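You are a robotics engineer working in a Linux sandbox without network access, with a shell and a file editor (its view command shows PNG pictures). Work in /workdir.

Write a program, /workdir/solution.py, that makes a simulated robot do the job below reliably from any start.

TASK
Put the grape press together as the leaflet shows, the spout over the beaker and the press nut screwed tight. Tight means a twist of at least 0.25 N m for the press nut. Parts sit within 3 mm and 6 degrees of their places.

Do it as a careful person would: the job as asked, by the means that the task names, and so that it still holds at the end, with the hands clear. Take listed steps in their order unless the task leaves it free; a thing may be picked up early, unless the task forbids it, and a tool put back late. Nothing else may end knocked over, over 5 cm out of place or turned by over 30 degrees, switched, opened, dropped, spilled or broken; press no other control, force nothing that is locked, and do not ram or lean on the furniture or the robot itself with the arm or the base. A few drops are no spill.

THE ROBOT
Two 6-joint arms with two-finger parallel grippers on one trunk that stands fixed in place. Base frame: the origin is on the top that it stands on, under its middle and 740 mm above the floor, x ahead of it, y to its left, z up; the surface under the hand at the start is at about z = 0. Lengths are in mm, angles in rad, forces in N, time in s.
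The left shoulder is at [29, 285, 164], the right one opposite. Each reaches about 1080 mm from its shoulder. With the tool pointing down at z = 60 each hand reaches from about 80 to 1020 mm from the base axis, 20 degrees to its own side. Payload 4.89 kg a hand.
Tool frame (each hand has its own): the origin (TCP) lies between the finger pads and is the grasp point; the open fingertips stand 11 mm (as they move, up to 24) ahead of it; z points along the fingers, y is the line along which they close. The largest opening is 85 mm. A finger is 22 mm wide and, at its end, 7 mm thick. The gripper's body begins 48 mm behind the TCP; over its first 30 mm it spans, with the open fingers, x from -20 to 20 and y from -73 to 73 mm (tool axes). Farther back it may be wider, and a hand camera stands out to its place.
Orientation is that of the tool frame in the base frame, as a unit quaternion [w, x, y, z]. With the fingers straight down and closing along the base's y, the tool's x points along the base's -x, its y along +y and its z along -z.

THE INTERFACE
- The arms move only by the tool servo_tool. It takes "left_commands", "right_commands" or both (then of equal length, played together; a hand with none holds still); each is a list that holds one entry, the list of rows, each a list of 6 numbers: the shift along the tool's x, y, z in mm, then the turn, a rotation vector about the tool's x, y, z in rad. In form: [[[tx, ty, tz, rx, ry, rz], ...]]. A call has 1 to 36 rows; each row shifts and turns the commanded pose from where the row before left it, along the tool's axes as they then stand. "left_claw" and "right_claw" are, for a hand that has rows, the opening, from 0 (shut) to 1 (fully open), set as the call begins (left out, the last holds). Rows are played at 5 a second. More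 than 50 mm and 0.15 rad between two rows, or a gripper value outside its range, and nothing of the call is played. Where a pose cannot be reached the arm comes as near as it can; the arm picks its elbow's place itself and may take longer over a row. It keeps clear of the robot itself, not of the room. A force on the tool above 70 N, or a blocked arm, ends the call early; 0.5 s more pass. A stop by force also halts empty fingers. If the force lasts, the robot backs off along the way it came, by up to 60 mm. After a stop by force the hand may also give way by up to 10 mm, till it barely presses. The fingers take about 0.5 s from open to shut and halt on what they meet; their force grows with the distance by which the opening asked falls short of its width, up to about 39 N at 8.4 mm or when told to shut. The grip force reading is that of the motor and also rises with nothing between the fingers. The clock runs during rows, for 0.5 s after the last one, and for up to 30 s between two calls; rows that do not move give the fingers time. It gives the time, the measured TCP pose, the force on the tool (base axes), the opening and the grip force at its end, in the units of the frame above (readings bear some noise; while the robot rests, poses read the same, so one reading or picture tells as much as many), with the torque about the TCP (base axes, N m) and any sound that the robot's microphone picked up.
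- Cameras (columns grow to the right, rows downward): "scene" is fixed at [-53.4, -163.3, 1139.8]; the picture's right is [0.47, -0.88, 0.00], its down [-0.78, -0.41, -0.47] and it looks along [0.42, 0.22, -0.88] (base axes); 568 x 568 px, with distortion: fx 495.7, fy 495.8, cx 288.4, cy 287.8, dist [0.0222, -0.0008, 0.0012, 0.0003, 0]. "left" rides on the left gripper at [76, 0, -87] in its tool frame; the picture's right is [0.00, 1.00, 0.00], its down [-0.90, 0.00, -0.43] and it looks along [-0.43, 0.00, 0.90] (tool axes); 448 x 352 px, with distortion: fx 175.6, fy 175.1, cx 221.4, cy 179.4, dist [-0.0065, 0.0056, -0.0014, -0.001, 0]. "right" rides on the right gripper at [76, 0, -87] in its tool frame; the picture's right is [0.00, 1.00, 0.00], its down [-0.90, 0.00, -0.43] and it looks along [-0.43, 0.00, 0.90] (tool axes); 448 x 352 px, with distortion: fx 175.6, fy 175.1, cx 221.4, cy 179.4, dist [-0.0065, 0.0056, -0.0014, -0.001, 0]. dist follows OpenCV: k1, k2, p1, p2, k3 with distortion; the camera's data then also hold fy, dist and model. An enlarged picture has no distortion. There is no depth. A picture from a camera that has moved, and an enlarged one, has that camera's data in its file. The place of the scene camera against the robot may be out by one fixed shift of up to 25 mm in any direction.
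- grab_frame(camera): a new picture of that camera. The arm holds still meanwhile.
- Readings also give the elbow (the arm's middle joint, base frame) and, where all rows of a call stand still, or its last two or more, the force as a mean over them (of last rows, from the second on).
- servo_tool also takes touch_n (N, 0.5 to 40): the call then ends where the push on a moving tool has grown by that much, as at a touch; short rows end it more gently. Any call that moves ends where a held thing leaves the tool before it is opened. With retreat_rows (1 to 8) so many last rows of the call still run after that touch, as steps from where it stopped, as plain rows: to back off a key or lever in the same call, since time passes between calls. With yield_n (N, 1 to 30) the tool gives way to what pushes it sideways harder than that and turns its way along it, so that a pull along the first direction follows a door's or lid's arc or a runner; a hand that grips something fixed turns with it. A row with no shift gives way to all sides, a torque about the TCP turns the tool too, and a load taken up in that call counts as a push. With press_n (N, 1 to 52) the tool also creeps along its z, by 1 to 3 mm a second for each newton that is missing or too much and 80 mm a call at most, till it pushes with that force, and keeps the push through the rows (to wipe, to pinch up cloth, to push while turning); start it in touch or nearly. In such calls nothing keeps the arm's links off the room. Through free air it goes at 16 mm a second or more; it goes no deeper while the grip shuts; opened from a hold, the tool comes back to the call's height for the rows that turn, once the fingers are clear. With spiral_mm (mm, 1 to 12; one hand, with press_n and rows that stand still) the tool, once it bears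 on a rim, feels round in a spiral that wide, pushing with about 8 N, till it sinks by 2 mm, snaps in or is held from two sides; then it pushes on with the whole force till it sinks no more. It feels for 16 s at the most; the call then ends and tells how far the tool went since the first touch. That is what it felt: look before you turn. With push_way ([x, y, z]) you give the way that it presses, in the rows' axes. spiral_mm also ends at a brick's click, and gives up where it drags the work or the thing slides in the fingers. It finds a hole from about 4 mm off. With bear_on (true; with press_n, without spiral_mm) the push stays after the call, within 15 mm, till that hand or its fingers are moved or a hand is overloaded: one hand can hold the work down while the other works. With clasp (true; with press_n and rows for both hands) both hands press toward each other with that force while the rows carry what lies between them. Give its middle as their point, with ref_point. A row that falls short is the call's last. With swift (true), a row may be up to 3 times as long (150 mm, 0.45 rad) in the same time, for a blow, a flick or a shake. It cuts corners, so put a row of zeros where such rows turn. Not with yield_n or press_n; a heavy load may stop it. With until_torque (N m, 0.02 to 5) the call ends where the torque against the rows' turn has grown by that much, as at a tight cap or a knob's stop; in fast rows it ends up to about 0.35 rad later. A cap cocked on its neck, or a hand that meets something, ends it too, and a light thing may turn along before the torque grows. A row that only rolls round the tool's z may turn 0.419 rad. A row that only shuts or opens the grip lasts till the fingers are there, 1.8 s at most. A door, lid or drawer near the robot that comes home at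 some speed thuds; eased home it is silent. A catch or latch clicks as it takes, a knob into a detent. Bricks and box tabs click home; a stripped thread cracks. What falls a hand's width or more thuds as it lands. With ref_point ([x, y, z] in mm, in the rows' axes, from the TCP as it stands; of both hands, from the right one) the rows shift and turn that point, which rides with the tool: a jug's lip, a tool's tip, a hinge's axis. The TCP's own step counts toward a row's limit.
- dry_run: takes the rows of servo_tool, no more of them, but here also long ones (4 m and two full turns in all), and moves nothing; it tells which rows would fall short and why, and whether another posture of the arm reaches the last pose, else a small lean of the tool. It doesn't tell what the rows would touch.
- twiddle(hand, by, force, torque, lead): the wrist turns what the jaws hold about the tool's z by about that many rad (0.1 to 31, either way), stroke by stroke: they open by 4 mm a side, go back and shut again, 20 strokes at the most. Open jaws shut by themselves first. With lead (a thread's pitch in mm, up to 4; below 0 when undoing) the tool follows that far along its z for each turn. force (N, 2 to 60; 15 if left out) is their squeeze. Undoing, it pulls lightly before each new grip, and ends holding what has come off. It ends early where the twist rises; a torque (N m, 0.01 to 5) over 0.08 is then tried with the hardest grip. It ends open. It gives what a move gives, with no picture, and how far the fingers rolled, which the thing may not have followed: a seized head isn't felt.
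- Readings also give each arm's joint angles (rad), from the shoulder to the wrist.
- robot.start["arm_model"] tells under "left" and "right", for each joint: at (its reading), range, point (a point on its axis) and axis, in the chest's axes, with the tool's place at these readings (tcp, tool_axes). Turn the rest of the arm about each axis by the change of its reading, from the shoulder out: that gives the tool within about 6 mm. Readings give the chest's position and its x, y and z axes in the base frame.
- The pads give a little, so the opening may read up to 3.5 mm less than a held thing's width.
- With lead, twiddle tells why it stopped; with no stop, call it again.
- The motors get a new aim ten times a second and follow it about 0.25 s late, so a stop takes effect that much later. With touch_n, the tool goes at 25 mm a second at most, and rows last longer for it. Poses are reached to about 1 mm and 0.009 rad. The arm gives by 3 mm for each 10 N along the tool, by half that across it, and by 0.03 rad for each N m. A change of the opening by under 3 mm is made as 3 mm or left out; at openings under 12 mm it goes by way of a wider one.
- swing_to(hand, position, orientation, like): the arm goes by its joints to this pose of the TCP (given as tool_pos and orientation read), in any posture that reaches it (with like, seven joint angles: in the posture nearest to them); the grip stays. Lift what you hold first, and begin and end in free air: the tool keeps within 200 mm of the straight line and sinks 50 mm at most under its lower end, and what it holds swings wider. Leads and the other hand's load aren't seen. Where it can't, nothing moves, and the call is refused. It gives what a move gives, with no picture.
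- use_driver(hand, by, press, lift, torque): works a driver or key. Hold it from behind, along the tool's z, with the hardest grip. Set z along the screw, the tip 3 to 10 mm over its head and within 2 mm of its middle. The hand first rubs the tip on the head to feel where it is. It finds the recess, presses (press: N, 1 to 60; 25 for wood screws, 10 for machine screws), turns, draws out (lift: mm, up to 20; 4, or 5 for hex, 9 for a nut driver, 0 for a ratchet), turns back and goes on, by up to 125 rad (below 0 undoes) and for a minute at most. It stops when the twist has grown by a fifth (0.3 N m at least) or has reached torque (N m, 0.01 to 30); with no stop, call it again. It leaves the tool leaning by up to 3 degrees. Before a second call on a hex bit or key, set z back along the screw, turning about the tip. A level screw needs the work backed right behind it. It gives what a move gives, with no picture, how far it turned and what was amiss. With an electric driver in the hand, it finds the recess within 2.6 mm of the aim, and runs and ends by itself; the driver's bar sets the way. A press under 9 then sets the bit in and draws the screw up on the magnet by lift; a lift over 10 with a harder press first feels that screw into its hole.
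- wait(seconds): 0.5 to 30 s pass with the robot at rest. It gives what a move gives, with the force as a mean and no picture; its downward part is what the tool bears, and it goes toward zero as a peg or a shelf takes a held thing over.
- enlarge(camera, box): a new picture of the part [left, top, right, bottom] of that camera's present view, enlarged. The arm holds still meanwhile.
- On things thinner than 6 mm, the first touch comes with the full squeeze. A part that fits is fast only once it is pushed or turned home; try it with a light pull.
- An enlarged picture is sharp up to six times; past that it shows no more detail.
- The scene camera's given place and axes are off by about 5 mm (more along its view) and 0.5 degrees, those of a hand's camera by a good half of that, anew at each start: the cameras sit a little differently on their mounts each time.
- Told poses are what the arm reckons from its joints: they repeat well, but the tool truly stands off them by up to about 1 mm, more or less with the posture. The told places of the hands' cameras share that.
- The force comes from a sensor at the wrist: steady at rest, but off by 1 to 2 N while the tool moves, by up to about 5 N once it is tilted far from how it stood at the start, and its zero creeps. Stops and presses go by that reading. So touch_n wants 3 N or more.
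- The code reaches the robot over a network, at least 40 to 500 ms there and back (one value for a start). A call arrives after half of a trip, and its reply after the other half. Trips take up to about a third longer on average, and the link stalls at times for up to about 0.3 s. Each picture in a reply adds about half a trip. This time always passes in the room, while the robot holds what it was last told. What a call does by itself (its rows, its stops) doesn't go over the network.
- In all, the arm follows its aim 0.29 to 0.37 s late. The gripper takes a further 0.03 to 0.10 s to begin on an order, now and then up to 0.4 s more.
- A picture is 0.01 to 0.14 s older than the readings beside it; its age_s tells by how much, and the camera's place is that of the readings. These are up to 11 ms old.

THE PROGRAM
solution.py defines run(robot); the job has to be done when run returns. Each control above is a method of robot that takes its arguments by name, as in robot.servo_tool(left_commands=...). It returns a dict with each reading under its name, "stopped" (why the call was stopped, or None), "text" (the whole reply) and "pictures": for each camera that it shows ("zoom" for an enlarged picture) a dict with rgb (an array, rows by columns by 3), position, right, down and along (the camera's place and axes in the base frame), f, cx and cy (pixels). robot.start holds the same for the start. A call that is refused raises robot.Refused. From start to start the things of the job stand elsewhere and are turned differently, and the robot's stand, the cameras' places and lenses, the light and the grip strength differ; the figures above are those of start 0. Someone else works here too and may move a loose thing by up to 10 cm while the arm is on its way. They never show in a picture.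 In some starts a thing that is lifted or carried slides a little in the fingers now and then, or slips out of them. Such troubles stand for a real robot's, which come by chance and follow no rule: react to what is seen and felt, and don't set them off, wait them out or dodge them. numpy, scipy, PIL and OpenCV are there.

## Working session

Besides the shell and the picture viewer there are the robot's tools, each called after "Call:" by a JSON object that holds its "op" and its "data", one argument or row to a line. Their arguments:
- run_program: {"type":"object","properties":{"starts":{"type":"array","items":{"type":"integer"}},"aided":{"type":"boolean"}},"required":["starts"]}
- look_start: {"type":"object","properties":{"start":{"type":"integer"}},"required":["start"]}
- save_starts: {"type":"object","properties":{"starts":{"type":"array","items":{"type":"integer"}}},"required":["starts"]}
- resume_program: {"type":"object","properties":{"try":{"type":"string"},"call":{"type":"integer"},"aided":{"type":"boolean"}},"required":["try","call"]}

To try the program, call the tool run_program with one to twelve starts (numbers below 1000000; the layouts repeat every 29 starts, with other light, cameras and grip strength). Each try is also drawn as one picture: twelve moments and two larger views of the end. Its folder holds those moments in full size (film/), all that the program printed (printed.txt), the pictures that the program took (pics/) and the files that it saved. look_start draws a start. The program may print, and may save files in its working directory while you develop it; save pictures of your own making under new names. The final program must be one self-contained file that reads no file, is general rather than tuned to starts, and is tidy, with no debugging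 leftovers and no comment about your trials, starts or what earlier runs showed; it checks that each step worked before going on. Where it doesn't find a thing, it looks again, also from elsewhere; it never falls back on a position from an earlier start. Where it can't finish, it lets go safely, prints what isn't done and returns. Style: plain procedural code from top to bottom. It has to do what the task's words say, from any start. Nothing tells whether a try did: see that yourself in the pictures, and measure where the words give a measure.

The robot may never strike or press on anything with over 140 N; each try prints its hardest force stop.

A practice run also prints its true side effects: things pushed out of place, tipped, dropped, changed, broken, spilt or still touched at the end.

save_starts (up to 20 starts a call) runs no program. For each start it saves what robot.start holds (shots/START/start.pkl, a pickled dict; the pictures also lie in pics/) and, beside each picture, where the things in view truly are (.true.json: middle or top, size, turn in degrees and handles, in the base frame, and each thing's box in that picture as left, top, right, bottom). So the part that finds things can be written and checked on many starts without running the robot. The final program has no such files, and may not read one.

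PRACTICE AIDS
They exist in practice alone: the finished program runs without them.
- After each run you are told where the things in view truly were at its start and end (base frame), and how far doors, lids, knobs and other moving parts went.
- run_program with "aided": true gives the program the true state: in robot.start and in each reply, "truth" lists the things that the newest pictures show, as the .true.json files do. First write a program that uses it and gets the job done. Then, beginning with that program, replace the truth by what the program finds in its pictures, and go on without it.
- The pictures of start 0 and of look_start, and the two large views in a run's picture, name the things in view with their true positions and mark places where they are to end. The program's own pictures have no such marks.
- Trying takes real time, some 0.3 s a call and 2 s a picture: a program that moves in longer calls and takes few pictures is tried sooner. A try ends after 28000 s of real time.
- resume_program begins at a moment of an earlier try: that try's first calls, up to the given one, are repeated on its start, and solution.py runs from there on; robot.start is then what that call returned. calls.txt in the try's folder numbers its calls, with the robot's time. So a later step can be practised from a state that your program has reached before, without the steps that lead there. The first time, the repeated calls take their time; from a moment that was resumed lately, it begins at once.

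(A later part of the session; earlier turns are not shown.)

View /workdir/my/v.png

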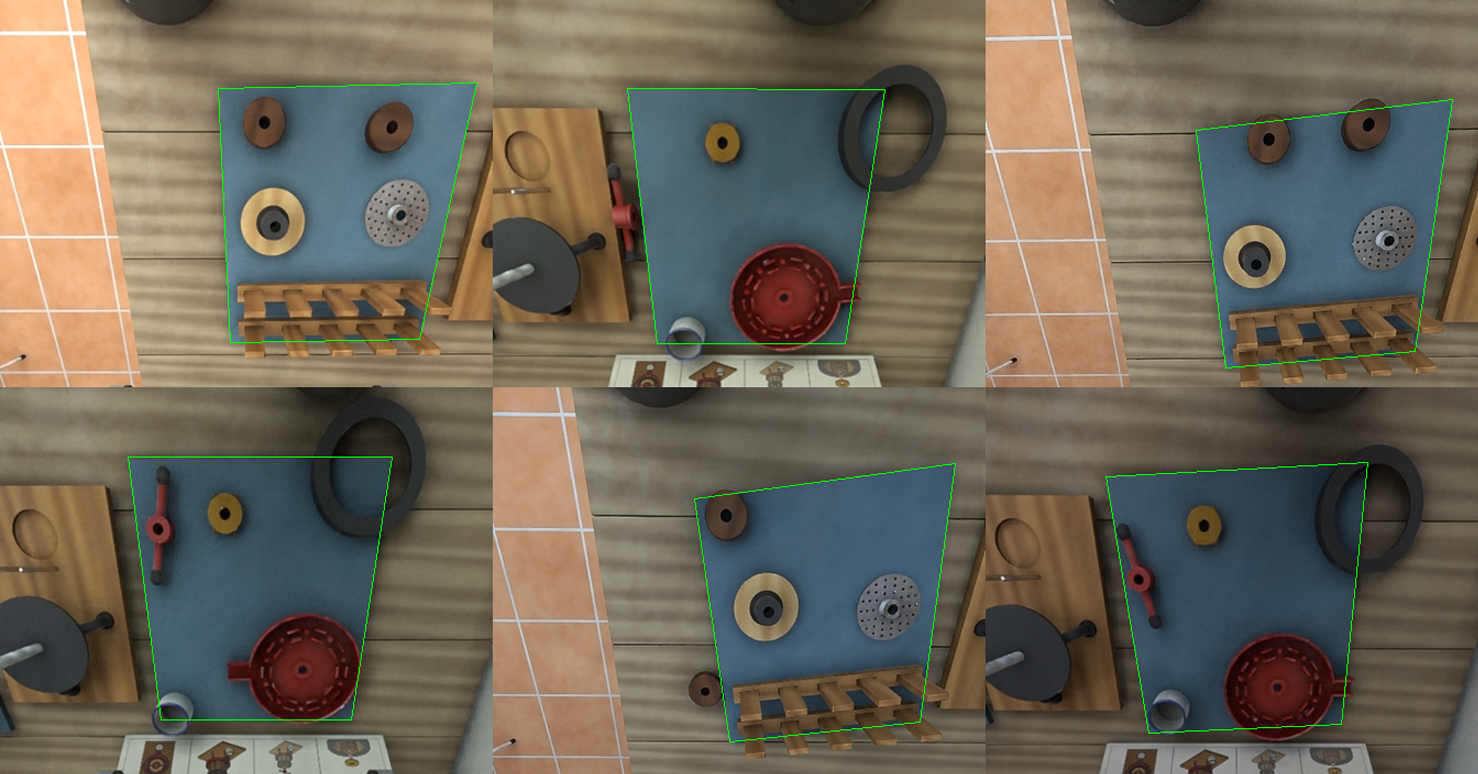

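```bash
cd /workdir && wc -l src/*.py && cat src/a_head.py && cat src/b_motion.py
```

```text
   202 src/a_head.py
   284 src/b_motion.py
   487 src/c_vision.py
   313 src/d_look.py
   580 src/e_job.py
   119 src/z_dev.py
  1985 total
"""Puts the grape press together as its leaflet shows.

Order: beaker, juice pan, strainer disc, ten staves, top hoop, pressing plate,
two spacer blocks, thrust washer, press nut.

The hand cameras are first calibrated on the press stand. Each part is then found
by its colour, measured by fitting its edges, gripped, measured again in the
fingers, lowered until it is felt to sit, and checked in a new picture.

Lengths are in mm and angles in rad. Poses are 4 x 4 matrices in the base frame.
"""
import itertools

import cv2
import numpy as np
from scipy.spatial.transform import Rotation

# The hands.
HANDS = ("left", "right")
DOWN = np.diag([-1.0, 1.0, -1.0, 1.0])
CAMERA_PLACE = np.array([76.0, 0.0, -87.0])
CAMERA_AXES = np.array([[0.0, 1.0, 0.0], [-0.9028, 0.0, -0.43], [-0.43, 0.0, 0.9028]]).T
FULL_OPENING = 85.0
UPPER_ARM, FOREARM, WRIST_LENGTH, WRIST_STEP, WRIST_OFFSET = 425.0, 392.0, 242.0, 100.0, 127.0
STILL = [0.0] * 6
PARK = (600.0, 340.0, 440.0)
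VIEW_HEIGHT, HOVER = 295.0, 50.0
PALM_LIMIT = 179.0
MOST_STRAIN = 1.3
# The foot of each arm has a collar of this radius and top, under which a flat part can lie.
COLLAR_RADIUS, COLLAR_TOP = 104.0, 80.0

# Beyond this x stand the leaflet and other things, which are taken to be this high.
WORK_DEPTH, UNKNOWN_TOP = 490.0, 235.0
# The y at which a wall is taken to stand until the table's edge has been seen.
NEAREST_WALL = 560.0

# The stand: its frame is on the table under the spindle, the beaker's recess at -x.
MAT_TOP, BOARD_TOP, PLATFORM_TOP, SPINDLE_TOP = 14.0, 19.0, 73.0, 225.0
BOARD_MIDDLE = (-40.25, 0.0, BOARD_TOP)
RECESS_X, RECESS_FLOOR = -125.5, 16.0
PAN_RADIUS, SOCKET_RADIUS, SOCKET_FLOOR = 78.0, 52.2, 78.5
SOCKET_ANGLES = np.radians(np.arange(0, 360, 36))
STAVE_SIZE, CHAMFER = np.array([26.0, 9.0, 100.0]), 1.5
SPOUT = [(x, y, 20) for x in (86, 92, 98, 103) for y in (-7, 0, 7)]
NUT_BAR = [(x, 0, 16) for x in (-53, -40, -27, 27, 40, 53)]
RACK_TOP = 32.0
RACK_PLACES = [(x, y) for y in (-27.5, 27.5) for x in (-112.0, -56.0, 0.0, 56.0, 112.0)]

# Outlines (radius, height) of the round parts, each standing on its foot.
OUTLINES = {
    "beaker": [(0, 0), (26, 3), (26, 42.5), (23.6, 42.5), (23.6, 3.8), (0, 3.8)],
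    "pan": [(6.5, 0), (77.2, 0), (78.1, 24.5), (74.7, 24.7), (75, 4), (13, 4.5), (13, 8.6), (6.5, 8.7)],
    "strainer": [(6.7, 0), (42, 0), (42, 3), (12, 3), (12, 17), (6.7, 17)],
    "hoop": [(61.4, 0.5), (64, 0.5), (64, 18), (47.3, 18), (47.6, 16), (58, 15)],
    "plate": [(6.7, 0), (42, 1.5), (42, 13.8), (22, 13.8), (16, 14), (16, 54.8), (6.7, 54.9)],
    "block": [(6.7, 0), (24.9, 1.5), (24.9, 20.4), (23.5, 22), (6.7, 22)],
    "washer": [(6.7, 0), (20, 1), (20, 4.9), (6.7, 4.9)],
    "nut": [(6.3, 0), (16, 0), (16, 3.5), (14, 3.5), (14, 23.7), (6.3, 23.7)],
    "stand": [(0, 67), (60, 67), (60, 73), (6, 73), (6, 221), (4, 225), (0, 225)],
}

# Colours as log(red / green), log(blue / green) and log(green), each with its spread,
# taken from the mean of the mat's and the table's.
COLOURS = {
    "mat": ((-0.19, 0.16, -0.07), (0.08, 0.08, 0.6)),
    "table": ((0.19, -0.16, 0.07), (0.06, 0.07, 0.6)),
    "red": ((1.0, -0.07, -0.8), (0.35, 0.15, 0.7)),
    "brass": ((0.33, -0.82, 0.15), (0.13, 0.2, 0.7)),
    "iron": ((0.06, 0.04, -0.65), (0.08, 0.08, 0.3)),
    "steel": ((0.08, 0.0, 0.4), (0.07, 0.07, 0.6)),
    "enamel": ((0.06, -0.01, 0.0), (0.07, 0.07, 0.6)),
    "blue": ((-0.1, 0.5, -0.4), (0.13, 0.25, 0.6)),
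    "oak": ((0.36, -0.39, 0.0), (0.08, 0.09, 0.5)),
    "birch": ((0.26, -0.35, 0.35), (0.06, 0.08, 0.3)),
    "walnut": ((0.39, -0.19, -0.7), (0.1, 0.08, 0.35)),
    "hole": ((0.1, 0.0, -2.0), (0.4, 0.4, 0.7)),
}

# How each thing looks from above: the score of a plain sighting, the height that it is sought at, and
# rings (colour, inner radius, outer radius, height) that have that colour or, with "not", lack it.
LOOKS = {
    "stand": (0.1, 73, [("iron", 15, 52, 73), ("oak", 72, 90, 19)]),
    "beaker": (0.08, 58, [("enamel", 0, 19, 58), ("blue", 21, 28, 58), ("not enamel", 45, 60, 30)]),
    "pan": (0.45, 30, [("red", 15, 72, 30), ("not red", 88, 100, 30)]),
    "strainer": (0.45, 25, [("steel", 16, 38, 17), ("not steel", 48, 58, 17), ("not steel", 0, 5, 31)]),
    "hoop": (0.4, 30, [("iron", 50, 62, 30), ("not iron", 0, 38, 20), ("not iron", 74, 84, 20)]),
    "plate": (0.35, 30, [("birch", 26, 39, 28), ("not birch", 0, 15, 40), ("not birch", 50, 60, 20)]),
    "block": (0.06, 32, [("walnut", 9, 21, 32), ("hole", 0, 6, 32), ("not walnut", 36, 46, 25)]),
    "washer": (0.25, 25, [("brass", 9, 17, 25), ("not brass", 25, 32, 25)]),
    "nut": (0.2, 36, [("red", 8, 14, 36), ("not red", 24, 40, 30), ("not red", 0, 4, 36)]),
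}

# Boxes, each given by two corners, that belong to a thing besides its outline.
BOXES = {
    "stand": [((-176, -95, 0), (95, 95, BOARD_TOP)), ((-91, -20, 94), (-85, 20, 94))],
    "pan": [((76, -12, 24), (106, 12, 24))],
    "nut": [((-62, -8, 8), (62, 8, 24))],
    "stave": [((-13, -4.5, 0), (13, 4.5, 100))],
    "bars": [((-135, y - 12, 0), (135, y + 12, 18)) for y in (-27.5, 27.5)],
}

# The turns about its axis (in degrees) with which a part is the same, and those with which it goes on its seat.
AROUND = range(0, 360, 15)
SAME_TURNS = {"pan": (0,), "stave": (0, 180), "nut": (0, 180)}
SEAT_TURNS = {"pan": (0,), "stave": (0, 180), "hoop": range(18, 360, 36)}
REVERSIBLE = ("stave", "block", "washer")

# How much wider than a part the fingers come to it, and how much wider they leave it.
LEEWAY = {"beaker": (16, 10), "pan": (10, 9), "strainer": (14, 8), "stave": (11, 5), "hoop": (12, 7),
          "plate": (14, 6), "block": (14, 6), "washer": (14, 8), "nut": (14, 10)}

# What it costs to bring the hand within these margins beside and above other things.
MARGINS = ((2, -2, 20.0), (6, 2, 2.0), (12, 6, 1.0), (20, 12, 0.5))
MAP_CORNER, MAP_SIZE, MAP_CELL = (-100.0, -800.0), (450, 800), 2.0

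# The radius and the height of each part.
SIZES = {"beaker": (27, 47), "pan": (106, 26), "strainer": (42, 17), "stave": (14, 100), "hoop": (64, 18),
         "plate": (42, 55), "block": (25, 22), "washer": (20, 5), "nut": (62, 24)}

# The heights of the parts' feet on the stand; that of the nut is where its thread takes.
SEAT_HEIGHTS = {"pan": 73.5, "strainer": 82.5, "hoop": 164.0, "plate": 100.0, "block": 155.0, "washer": 199.0,
                "nut": 215.0}
NUT_TIGHT_HEIGHT, NUT_TWIST = 203.5, 0.45

STEPS = [("stand", 0), ("beaker", 0), ("pan", 0), ("strainer", 0), *[("stave", k) for k in range(10)], ("hoop", 0),
         ("plate", 0), ("block", 0), ("block", 1), ("washer", 0), ("nut", 0)]

STATE = {}


# ---------------------------------------------------------------- poses

def shift(x=0.0, y=0.0, z=0.0):
    pose = np.eye(4)
    pose[:3, 3] = x, y, z
    return pose


def turn(x=0.0, y=0.0, z=0.0):
    pose = np.eye(4)
    pose[:3, :3] = cv2.Rodrigues(np.array([x, y, z], float))[0]
    return pose


def turned_about(pose, point, vector):
    return shift(*point) @ turn(*vector) @ shift(*-np.asarray(point)) @ pose


def turn_of(pose):
    return Rotation.from_matrix(pose[:3, :3]).as_rotvec()


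def place_of(pose):
    return pose[:3, 3].copy()


def moved(pose, points):
    return np.asarray(points, float) @ pose[:3, :3].T + pose[:3, 3]


def inverse(pose):
    return np.linalg.inv(pose)


def length(vector):
    return float(np.linalg.norm(vector))


def unit(vector):
    return np.asarray(vector, float) / length(vector)


def heading_of(pose):
    return float(np.arctan2(pose[1, 0], pose[0, 0]))


def tilt_of(pose):
    return float(np.arccos(np.clip(pose[2, 2], -1, 1)))


def apart(pose, other):
    return length(place_of(pose) - place_of(other))


def angle_between(pose, other):
    return length(turn_of(inverse(pose) @ other))


def circle(radius, height, count):
    angles = (np.arange(count) + 0.5) * 2 * np.pi / count
    points = np.stack([radius * np.cos(angles), radius * np.sin(angles), np.full(count, float(height))], 1)
    return points, np.stack([-np.sin(angles), np.cos(angles), np.zeros(count)], 1)


def segment(start, end, spacing=4.0):
    start, end = np.array(start, float), np.array(end, float)
    count = max(3, int(length(end - start) / spacing))
    points = start + np.outer((np.arange(count) + 0.5) / count, end - start)
    return points, np.tile((end - start) / length(end - start), (count, 1))


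# ---------------------------------------------------------------- the arms

def tool_pose(hand):
    w, x, y, z = STATE["reply"][hand + "_orientation"]
    pose = shift(*STATE["reply"][hand + "_tool_pos"])
    pose[:3, :3] = Rotation.from_quat([x, y, z, w]).as_matrix()
    return pose


def opening_of(hand):
    return float(STATE["reply"][hand + "_gripper_width"])


def force_on(hand):
    return np.array(STATE["reply"][hand + "_wrist_force"], float)


def other_hand(hand):
    return "right" if hand == "left" else "left"


def side_of(hand):
    return 1.0 if hand == "left" else -1.0


def wrist_of(hand, place, pointing):
    """The middle of the wrist, the axis of its second joint, the end of the forearm and the arm's heading."""
    middle = place - WRIST_LENGTH * pointing
    offset = (middle - STATE["shoulder"][hand])[:2]
    heading = np.arctan2(offset[1], offset[0]) + side_of(hand) * np.arcsin(min(1.0, WRIST_OFFSET / length(offset)))
    across = np.array([-np.sin(heading), np.cos(heading), 0.0])
    axis = unit(np.cross(pointing, across))
    return middle, axis, middle - WRIST_STEP * axis + side_of(hand) * WRIST_OFFSET * across, heading


def roll_of(hand, pose):
    """The angle of the last joint at this pose of the tool."""
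    axis = wrist_of(hand, place_of(pose), pose[:3, 2])[1]
    return float(np.arctan2(-pose[:3, 0] @ np.cross(pose[:3, 2], axis), -pose[:3, 0] @ axis))


def tool_at(hand, place, pointing=(0.0, 0.0, -1.0), roll=0.0):
    pose, z = shift(*place), unit(pointing)
    axis = wrist_of(hand, place_of(pose), z)[1]
    x = -np.cos(roll) * axis - np.sin(roll) * np.cross(z, axis)
    pose[:3, :3] = np.stack([x, np.cross(z, x), z], 1)
    return pose


def leftmost(hand, pose):
    """The largest y that the arm takes up at this pose of the tool, with a little to spare."""
    middle, _, forearm, heading = wrist_of(hand, place_of(pose), pose[:3, 2])
    span = forearm - STATE["shoulder"][hand]
    out = span[:2] @ [np.cos(heading), np.sin(heading)]
    reach = np.clip(np.hypot(out, span[2]), 50, UPPER_ARM + FOREARM - 1)
    lean = np.arctan2(out, span[2]) - np.arccos((UPPER_ARM ** 2 + reach ** 2 - FOREARM ** 2) / (2 * UPPER_ARM * reach))
    elbow = STATE["shoulder"][hand][1] + UPPER_ARM * np.sin(lean) * np.sin(heading)
    return max(pose[1, 3] + 85, moved(pose, CAMERA_PLACE)[1] + 40, middle[1] + 75, forearm[1] + 75, elbow + 58)


def strain(hand, pose):
    """0 where the arm is at ease; up to MOST_STRAIN near its ends, folded up against itself or near the wall."""
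    _, _, forearm, heading = wrist_of(hand, place_of(pose), pose[:3, 2])
    span = forearm - STATE["shoulder"][hand]
    out = span[:2] @ [np.cos(heading), np.sin(heading)]
    return max(0.0, (230 - length(span)) / 60, (length(span) - 760) / 45, (110 - out) / 70,
               (abs(roll_of(hand, pose)) - 2.5) / 0.35, MOST_STRAIN + (leftmost(hand, pose) - STATE["wall"]) / 50)


def blend(hand, start, end, count):
    """So many poses in even steps after start up to end, the last joint keeping within its range."""
    first, last = (np.r_[place_of(pose), pose[:3, 2], roll_of(hand, pose)] for pose in (start, end))
    return [tool_at(hand, each[:3], each[3:6], each[6]) for each in np.linspace(first, last, count + 1)[1:]]


def rows_through(hand, poses, step, swing=0.13):
    """Rows that lead from where the tool is through these poses."""
    rows, here = [], tool_pose(hand)
    for there in poses:
        count = 1 + int(max(apart(here, there) / step, abs(roll_of(hand, there) - roll_of(hand, here)) / swing))
        while True:
            path = [here, *blend(hand, here, there, count)]
            steps = [inverse(before) @ after for before, after in zip(path, path[1:])]
            if max(length(turn_of(each)) for each in steps) <= 1.1 * swing or count > 200:
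                break
            count += 1 + count // 8
        rows += [[float(value) for value in (*place_of(each), *turn_of(each))] for each in steps]
        here = there
    return rows


def play(hand, rows, opening=None, **options):
    """Plays rows; tells why they were stopped, or None."""
    if opening is not None:
        options[hand + "_claw"] = float(np.clip(opening / FULL_OPENING, 0, 1))
    for first in range(0, len(rows), 36):
        STATE["reply"] = STATE["robot"].servo_tool(**{hand + "_commands": [rows[first:first + 36]]}, **options)
        if STATE["reply"]["stopped"]:
            break
    return STATE["reply"]["stopped"]


def go(hand, *poses, step=40.0, opening=None):
    """Moves through free air. Where the arm falls short, it goes back the way it came."""
    way = [tool_pose(hand), *poses]
    stopped = play(hand, rows_through(hand, poses, step) + [STILL], opening)
    if stopped:
        raise RuntimeError(f"the {hand} hand was {stopped}")
    corners = np.array([place_of(pose) for pose in way])
    away = np.linalg.norm(corners - place_of(tool_pose(hand)), axis=1)
    if away[-1] > 8:
        stretch = np.argmin(away[:-1] + away[1:] - np.linalg.norm(np.diff(corners, axis=0), axis=1))
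        play(hand, rows_through(hand, way[stretch::-1], step))
        raise RuntimeError(f"the {hand} hand cannot reach that far")


def settle(hand, pose):
    """Moves to a pose close by, and corrects what is left over."""
    for _ in range(3):
        if apart(tool_pose(hand), pose) < 0.6 and angle_between(tool_pose(hand), pose) < 0.006:
            break
        go(hand, pose, step=15.0)


def feel(hand, pose, step, force):
    """Moves slowly toward a pose; tells whether something was touched on the way."""
    return play(hand, rows_through(hand, [pose], step), touch_n=force) is not None


def set_opening(hand, opening):
    play(hand, [STILL], opening)


def in_reach(hand, poses):
    """Whether the tool can go through these poses with the arm clear of the wall."""
    way = [tool_pose(hand), *poses]
    between = [pose for start, end in zip(way, poses) for pose in blend(hand, start, end, 1 + int(apart(start, end) / 50))]
    if max(leftmost(hand, pose) for pose in between) > max(STATE["wall"], leftmost(hand, way[0])) + 3:
        return False
    for step in (50.0, 80.0, 130.0, 200.0, 400.0):
        rows = rows_through(hand, poses, step, step / 400)
        if len(rows) <= 36:
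            break
    try:
        reply = STATE["robot"].dry_run(**{hand + "_commands": [rows]})
    except STATE["robot"].Refused:
        return False
    return "short" not in reply["text"]


# ---------------------------------------------------------------- keeping clear

def box_points(low, high, spacing):
    """Points that cover the surface of a box."""
    spans = [np.linspace(a, b, 1 + int(np.ceil((b - a) / spacing))) for a, b in zip(low, high)]
    points = np.stack(np.meshgrid(*spans), -1).reshape(-1, 3)
    return points[((points == low) | (points == high)).any(1)]


def revolved(outline, spacing):
    """Points that cover the surface of a round thing."""
    rings = [ring for a, b in zip(outline, outline[1:]) for ring in np.linspace(a, b, 2 + int(length(np.subtract(a, b)) / spacing))]
    return np.vstack([circle(radius, height, 1 + int(2 * np.pi * radius / spacing))[0] for radius, height in rings])


BODIES = {name: np.vstack([box_points(*box, MAP_CELL) for box in BOXES.get(name, [])]
                          + ([revolved(OUTLINES[name], MAP_CELL)] if name in OUTLINES else []))
          for name in {**OUTLINES, **BOXES}}
BODIES["collar"] = revolved([(0, COLLAR_TOP), (COLLAR_RADIUS, COLLAR_TOP)], MAP_CELL)
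WRIST_BALL = revolved([(0, -60), (42, -42), (60, 0)], 12.0)
GRIPPER_BODY = np.vstack([box_points((-20, -68, -80), (20, 68, -48), 10), box_points((-55, -17, -118), (-30, 17, -80), 10),
                          box_points((62, -24, -115), (97, 24, -82), 10), revolved([(40, -100), (40, -160)], 12.0)])


def fingertip(opening):
    """How far the fingertips stand ahead of the TCP."""
    return float(np.interp(opening, [0, 26, 38, 51, 68, 85], [24, 24, 23, 21, 17, 11]))


def finger_points(opening):
    half, tip = opening / 2, fingertip(opening)
    finger = np.vstack([box_points((-11, half, -20), (11, half + 13, tip - 6), 5),
                        box_points((-11, half, tip), (11, half + 7, tip), 4),
                        box_points((-19, half, -45), (19, min(73, half + 33), -22), 8)])
    return np.vstack([finger, finger * [1, -1, 1]])


def hand_points(hand, pose, held):
    """Points that fill the wrist, the gripper and what it holds (fingers, load) at a pose of the tool."""
    middle, axis, forearm, _ = wrist_of(hand, place_of(pose), pose[:3, 2])
    wrist = [WRIST_BALL + centre for centre in (middle, middle - WRIST_STEP * axis, forearm)]
    return np.vstack([*wrist, moved(pose, GRIPPER_BODY) - [0, 0, 6], moved(pose, held)])


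def fitted_parts(stand):
    """The stand at this pose and what is on it already, as (name, pose)."""
    return [("stand", stand)] + [(name, stand @ seat) for name, seat in STATE["fitted"]]


def middle_of(name, pose):
    return moved(pose, (0, 0, SIZES[name][1] / 2))


def same_thing(thing, other):
    """Whether two things, each as (name, pose), are sightings of one part."""
    limit = 12 if "stave" in (thing[0], other[0]) else 45 if thing[0] == other[0] else 28
    return length(middle_of(*thing) - middle_of(*other)) < limit


def loose_things(without=None):
    """The parts that lie about, the rack and the feet of the arms, as (name, pose), but for one such part."""
    things = [(name, shift(z=6) @ pose) for _, name, pose in STATE["loose"]]
    things += [("stave", pose) for pose in STATE["staves"] + STATE["strays"]]
    things = [thing for thing in things if without is None or not same_thing(thing, without)]
    things += [("collar", shift(*shoulder[:2])) for shoulder in STATE["shoulder"].values()]
    return things + ([] if STATE["rack"] is None else [("bars", STATE["rack"])])


def cells(points):
    return tuple(np.clip((points[:, :2] - MAP_CORNER) / MAP_CELL, 0, np.subtract(MAP_SIZE, 1)).astype(int).T)


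def height_map(things):
    heights = np.full(MAP_SIZE, -100.0, np.float32)
    for name, pose in things:
        points = moved(pose, BODIES[name])
        np.maximum.at(heights, cells(points), points[:, 2].astype(np.float32))
    return heights


def ground_map(level):
    """The heights of the mats, and this level around them."""
    heights = np.full(MAP_SIZE, min(level, MAT_TOP), np.float32)
    for corners in STATE["mats"].values():
        cv2.fillConvexPoly(heights, np.transpose(cells(corners)[::-1]).astype(np.int32), MAT_TOP)
    return heights


def widened(heights, margin):
    size = 1 + 2 * int(margin / MAP_CELL)
    return cv2.dilate(heights, cv2.getStructuringElement(cv2.MORPH_ELLIPSE, (size, size)))


def margin_maps(heights, ground):
    """For each of MARGINS, the heights that the hand should stay above, with the cost of not doing so."""
    return [(np.maximum(widened(heights, beside) + above, ground + above if above <= 2 else -100), cost)
            for beside, above, cost in MARGINS]


def route(hand, start, end, load=None):
    """Poses that lead over the things on the table; load is a held part's name and its pose in the tool frame."""
    known = hand in STATE["stand"]
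    heights = height_map(fitted_parts(STATE["stand"][hand]) + loose_things() if known else [])
    heights = np.maximum(widened(heights, 30), 80 if known else 280)
    held = np.vstack([finger_points(FULL_OPENING), *([moved(load[1], BODIES[load[0]][::7])] if load else [])])
    swing = abs(roll_of(hand, end) - roll_of(hand, start)) + length(end[:3, 2] - start[:3, 2])
    poses = [start, *blend(hand, start, end, 1 + int(max(length((end - start)[:2, 3]) / 20, 8 * swing)))]
    levels, depth = [], max(WORK_DEPTH, start[0, 3] + 20) if load else WORK_DEPTH
    for pose in poses:
        points = hand_points(hand, pose, held)
        tops = np.maximum(heights[cells(points)], UNKNOWN_TOP * (points[:, 0] > depth))
        sag = 0.15 * np.linalg.norm(points[:, :2] - pose[:2, 3], axis=1)
        levels.append(pose[2, 3] + (tops + 20 + sag - points[:, 2]).max())
    levels[0], levels[-1] = max(levels[0], start[2, 3]), max(levels[-1], end[2, 3])
    hull = []
    for index, level in enumerate(levels):
        while len(hull) > 1 and levels[hull[-1]] <= np.interp(hull[-1], [hull[-2], index], [levels[hull[-2]], level]) + 1:
            hull.pop()
        hull.append(index)
    return [shift(z=levels[index] - poses[index][2, 3]) @ poses[index] for index in hull] + [end]


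def travel(hand, end, opening=None):
    """Goes up, across and down, with a halt before and after the way across."""
    poses = route(hand, tool_pose(hand), end, STATE["load"])
    for leg in (poses[:1], poses[1:-1], poses[-1:]):
        if len(leg) > 1 or apart(leg[0], tool_pose(hand)) > 4 or angle_between(leg[0], tool_pose(hand)) > 0.015:
            go(hand, *leg, opening=opening)


def park(hand):
    place = (PARK[0], side_of(hand) * PARK[1], PARK[2])
    if apart(tool_pose(hand), shift(*place)) > 10:
        travel(hand, tool_at(hand, place), opening=FULL_OPENING)
```

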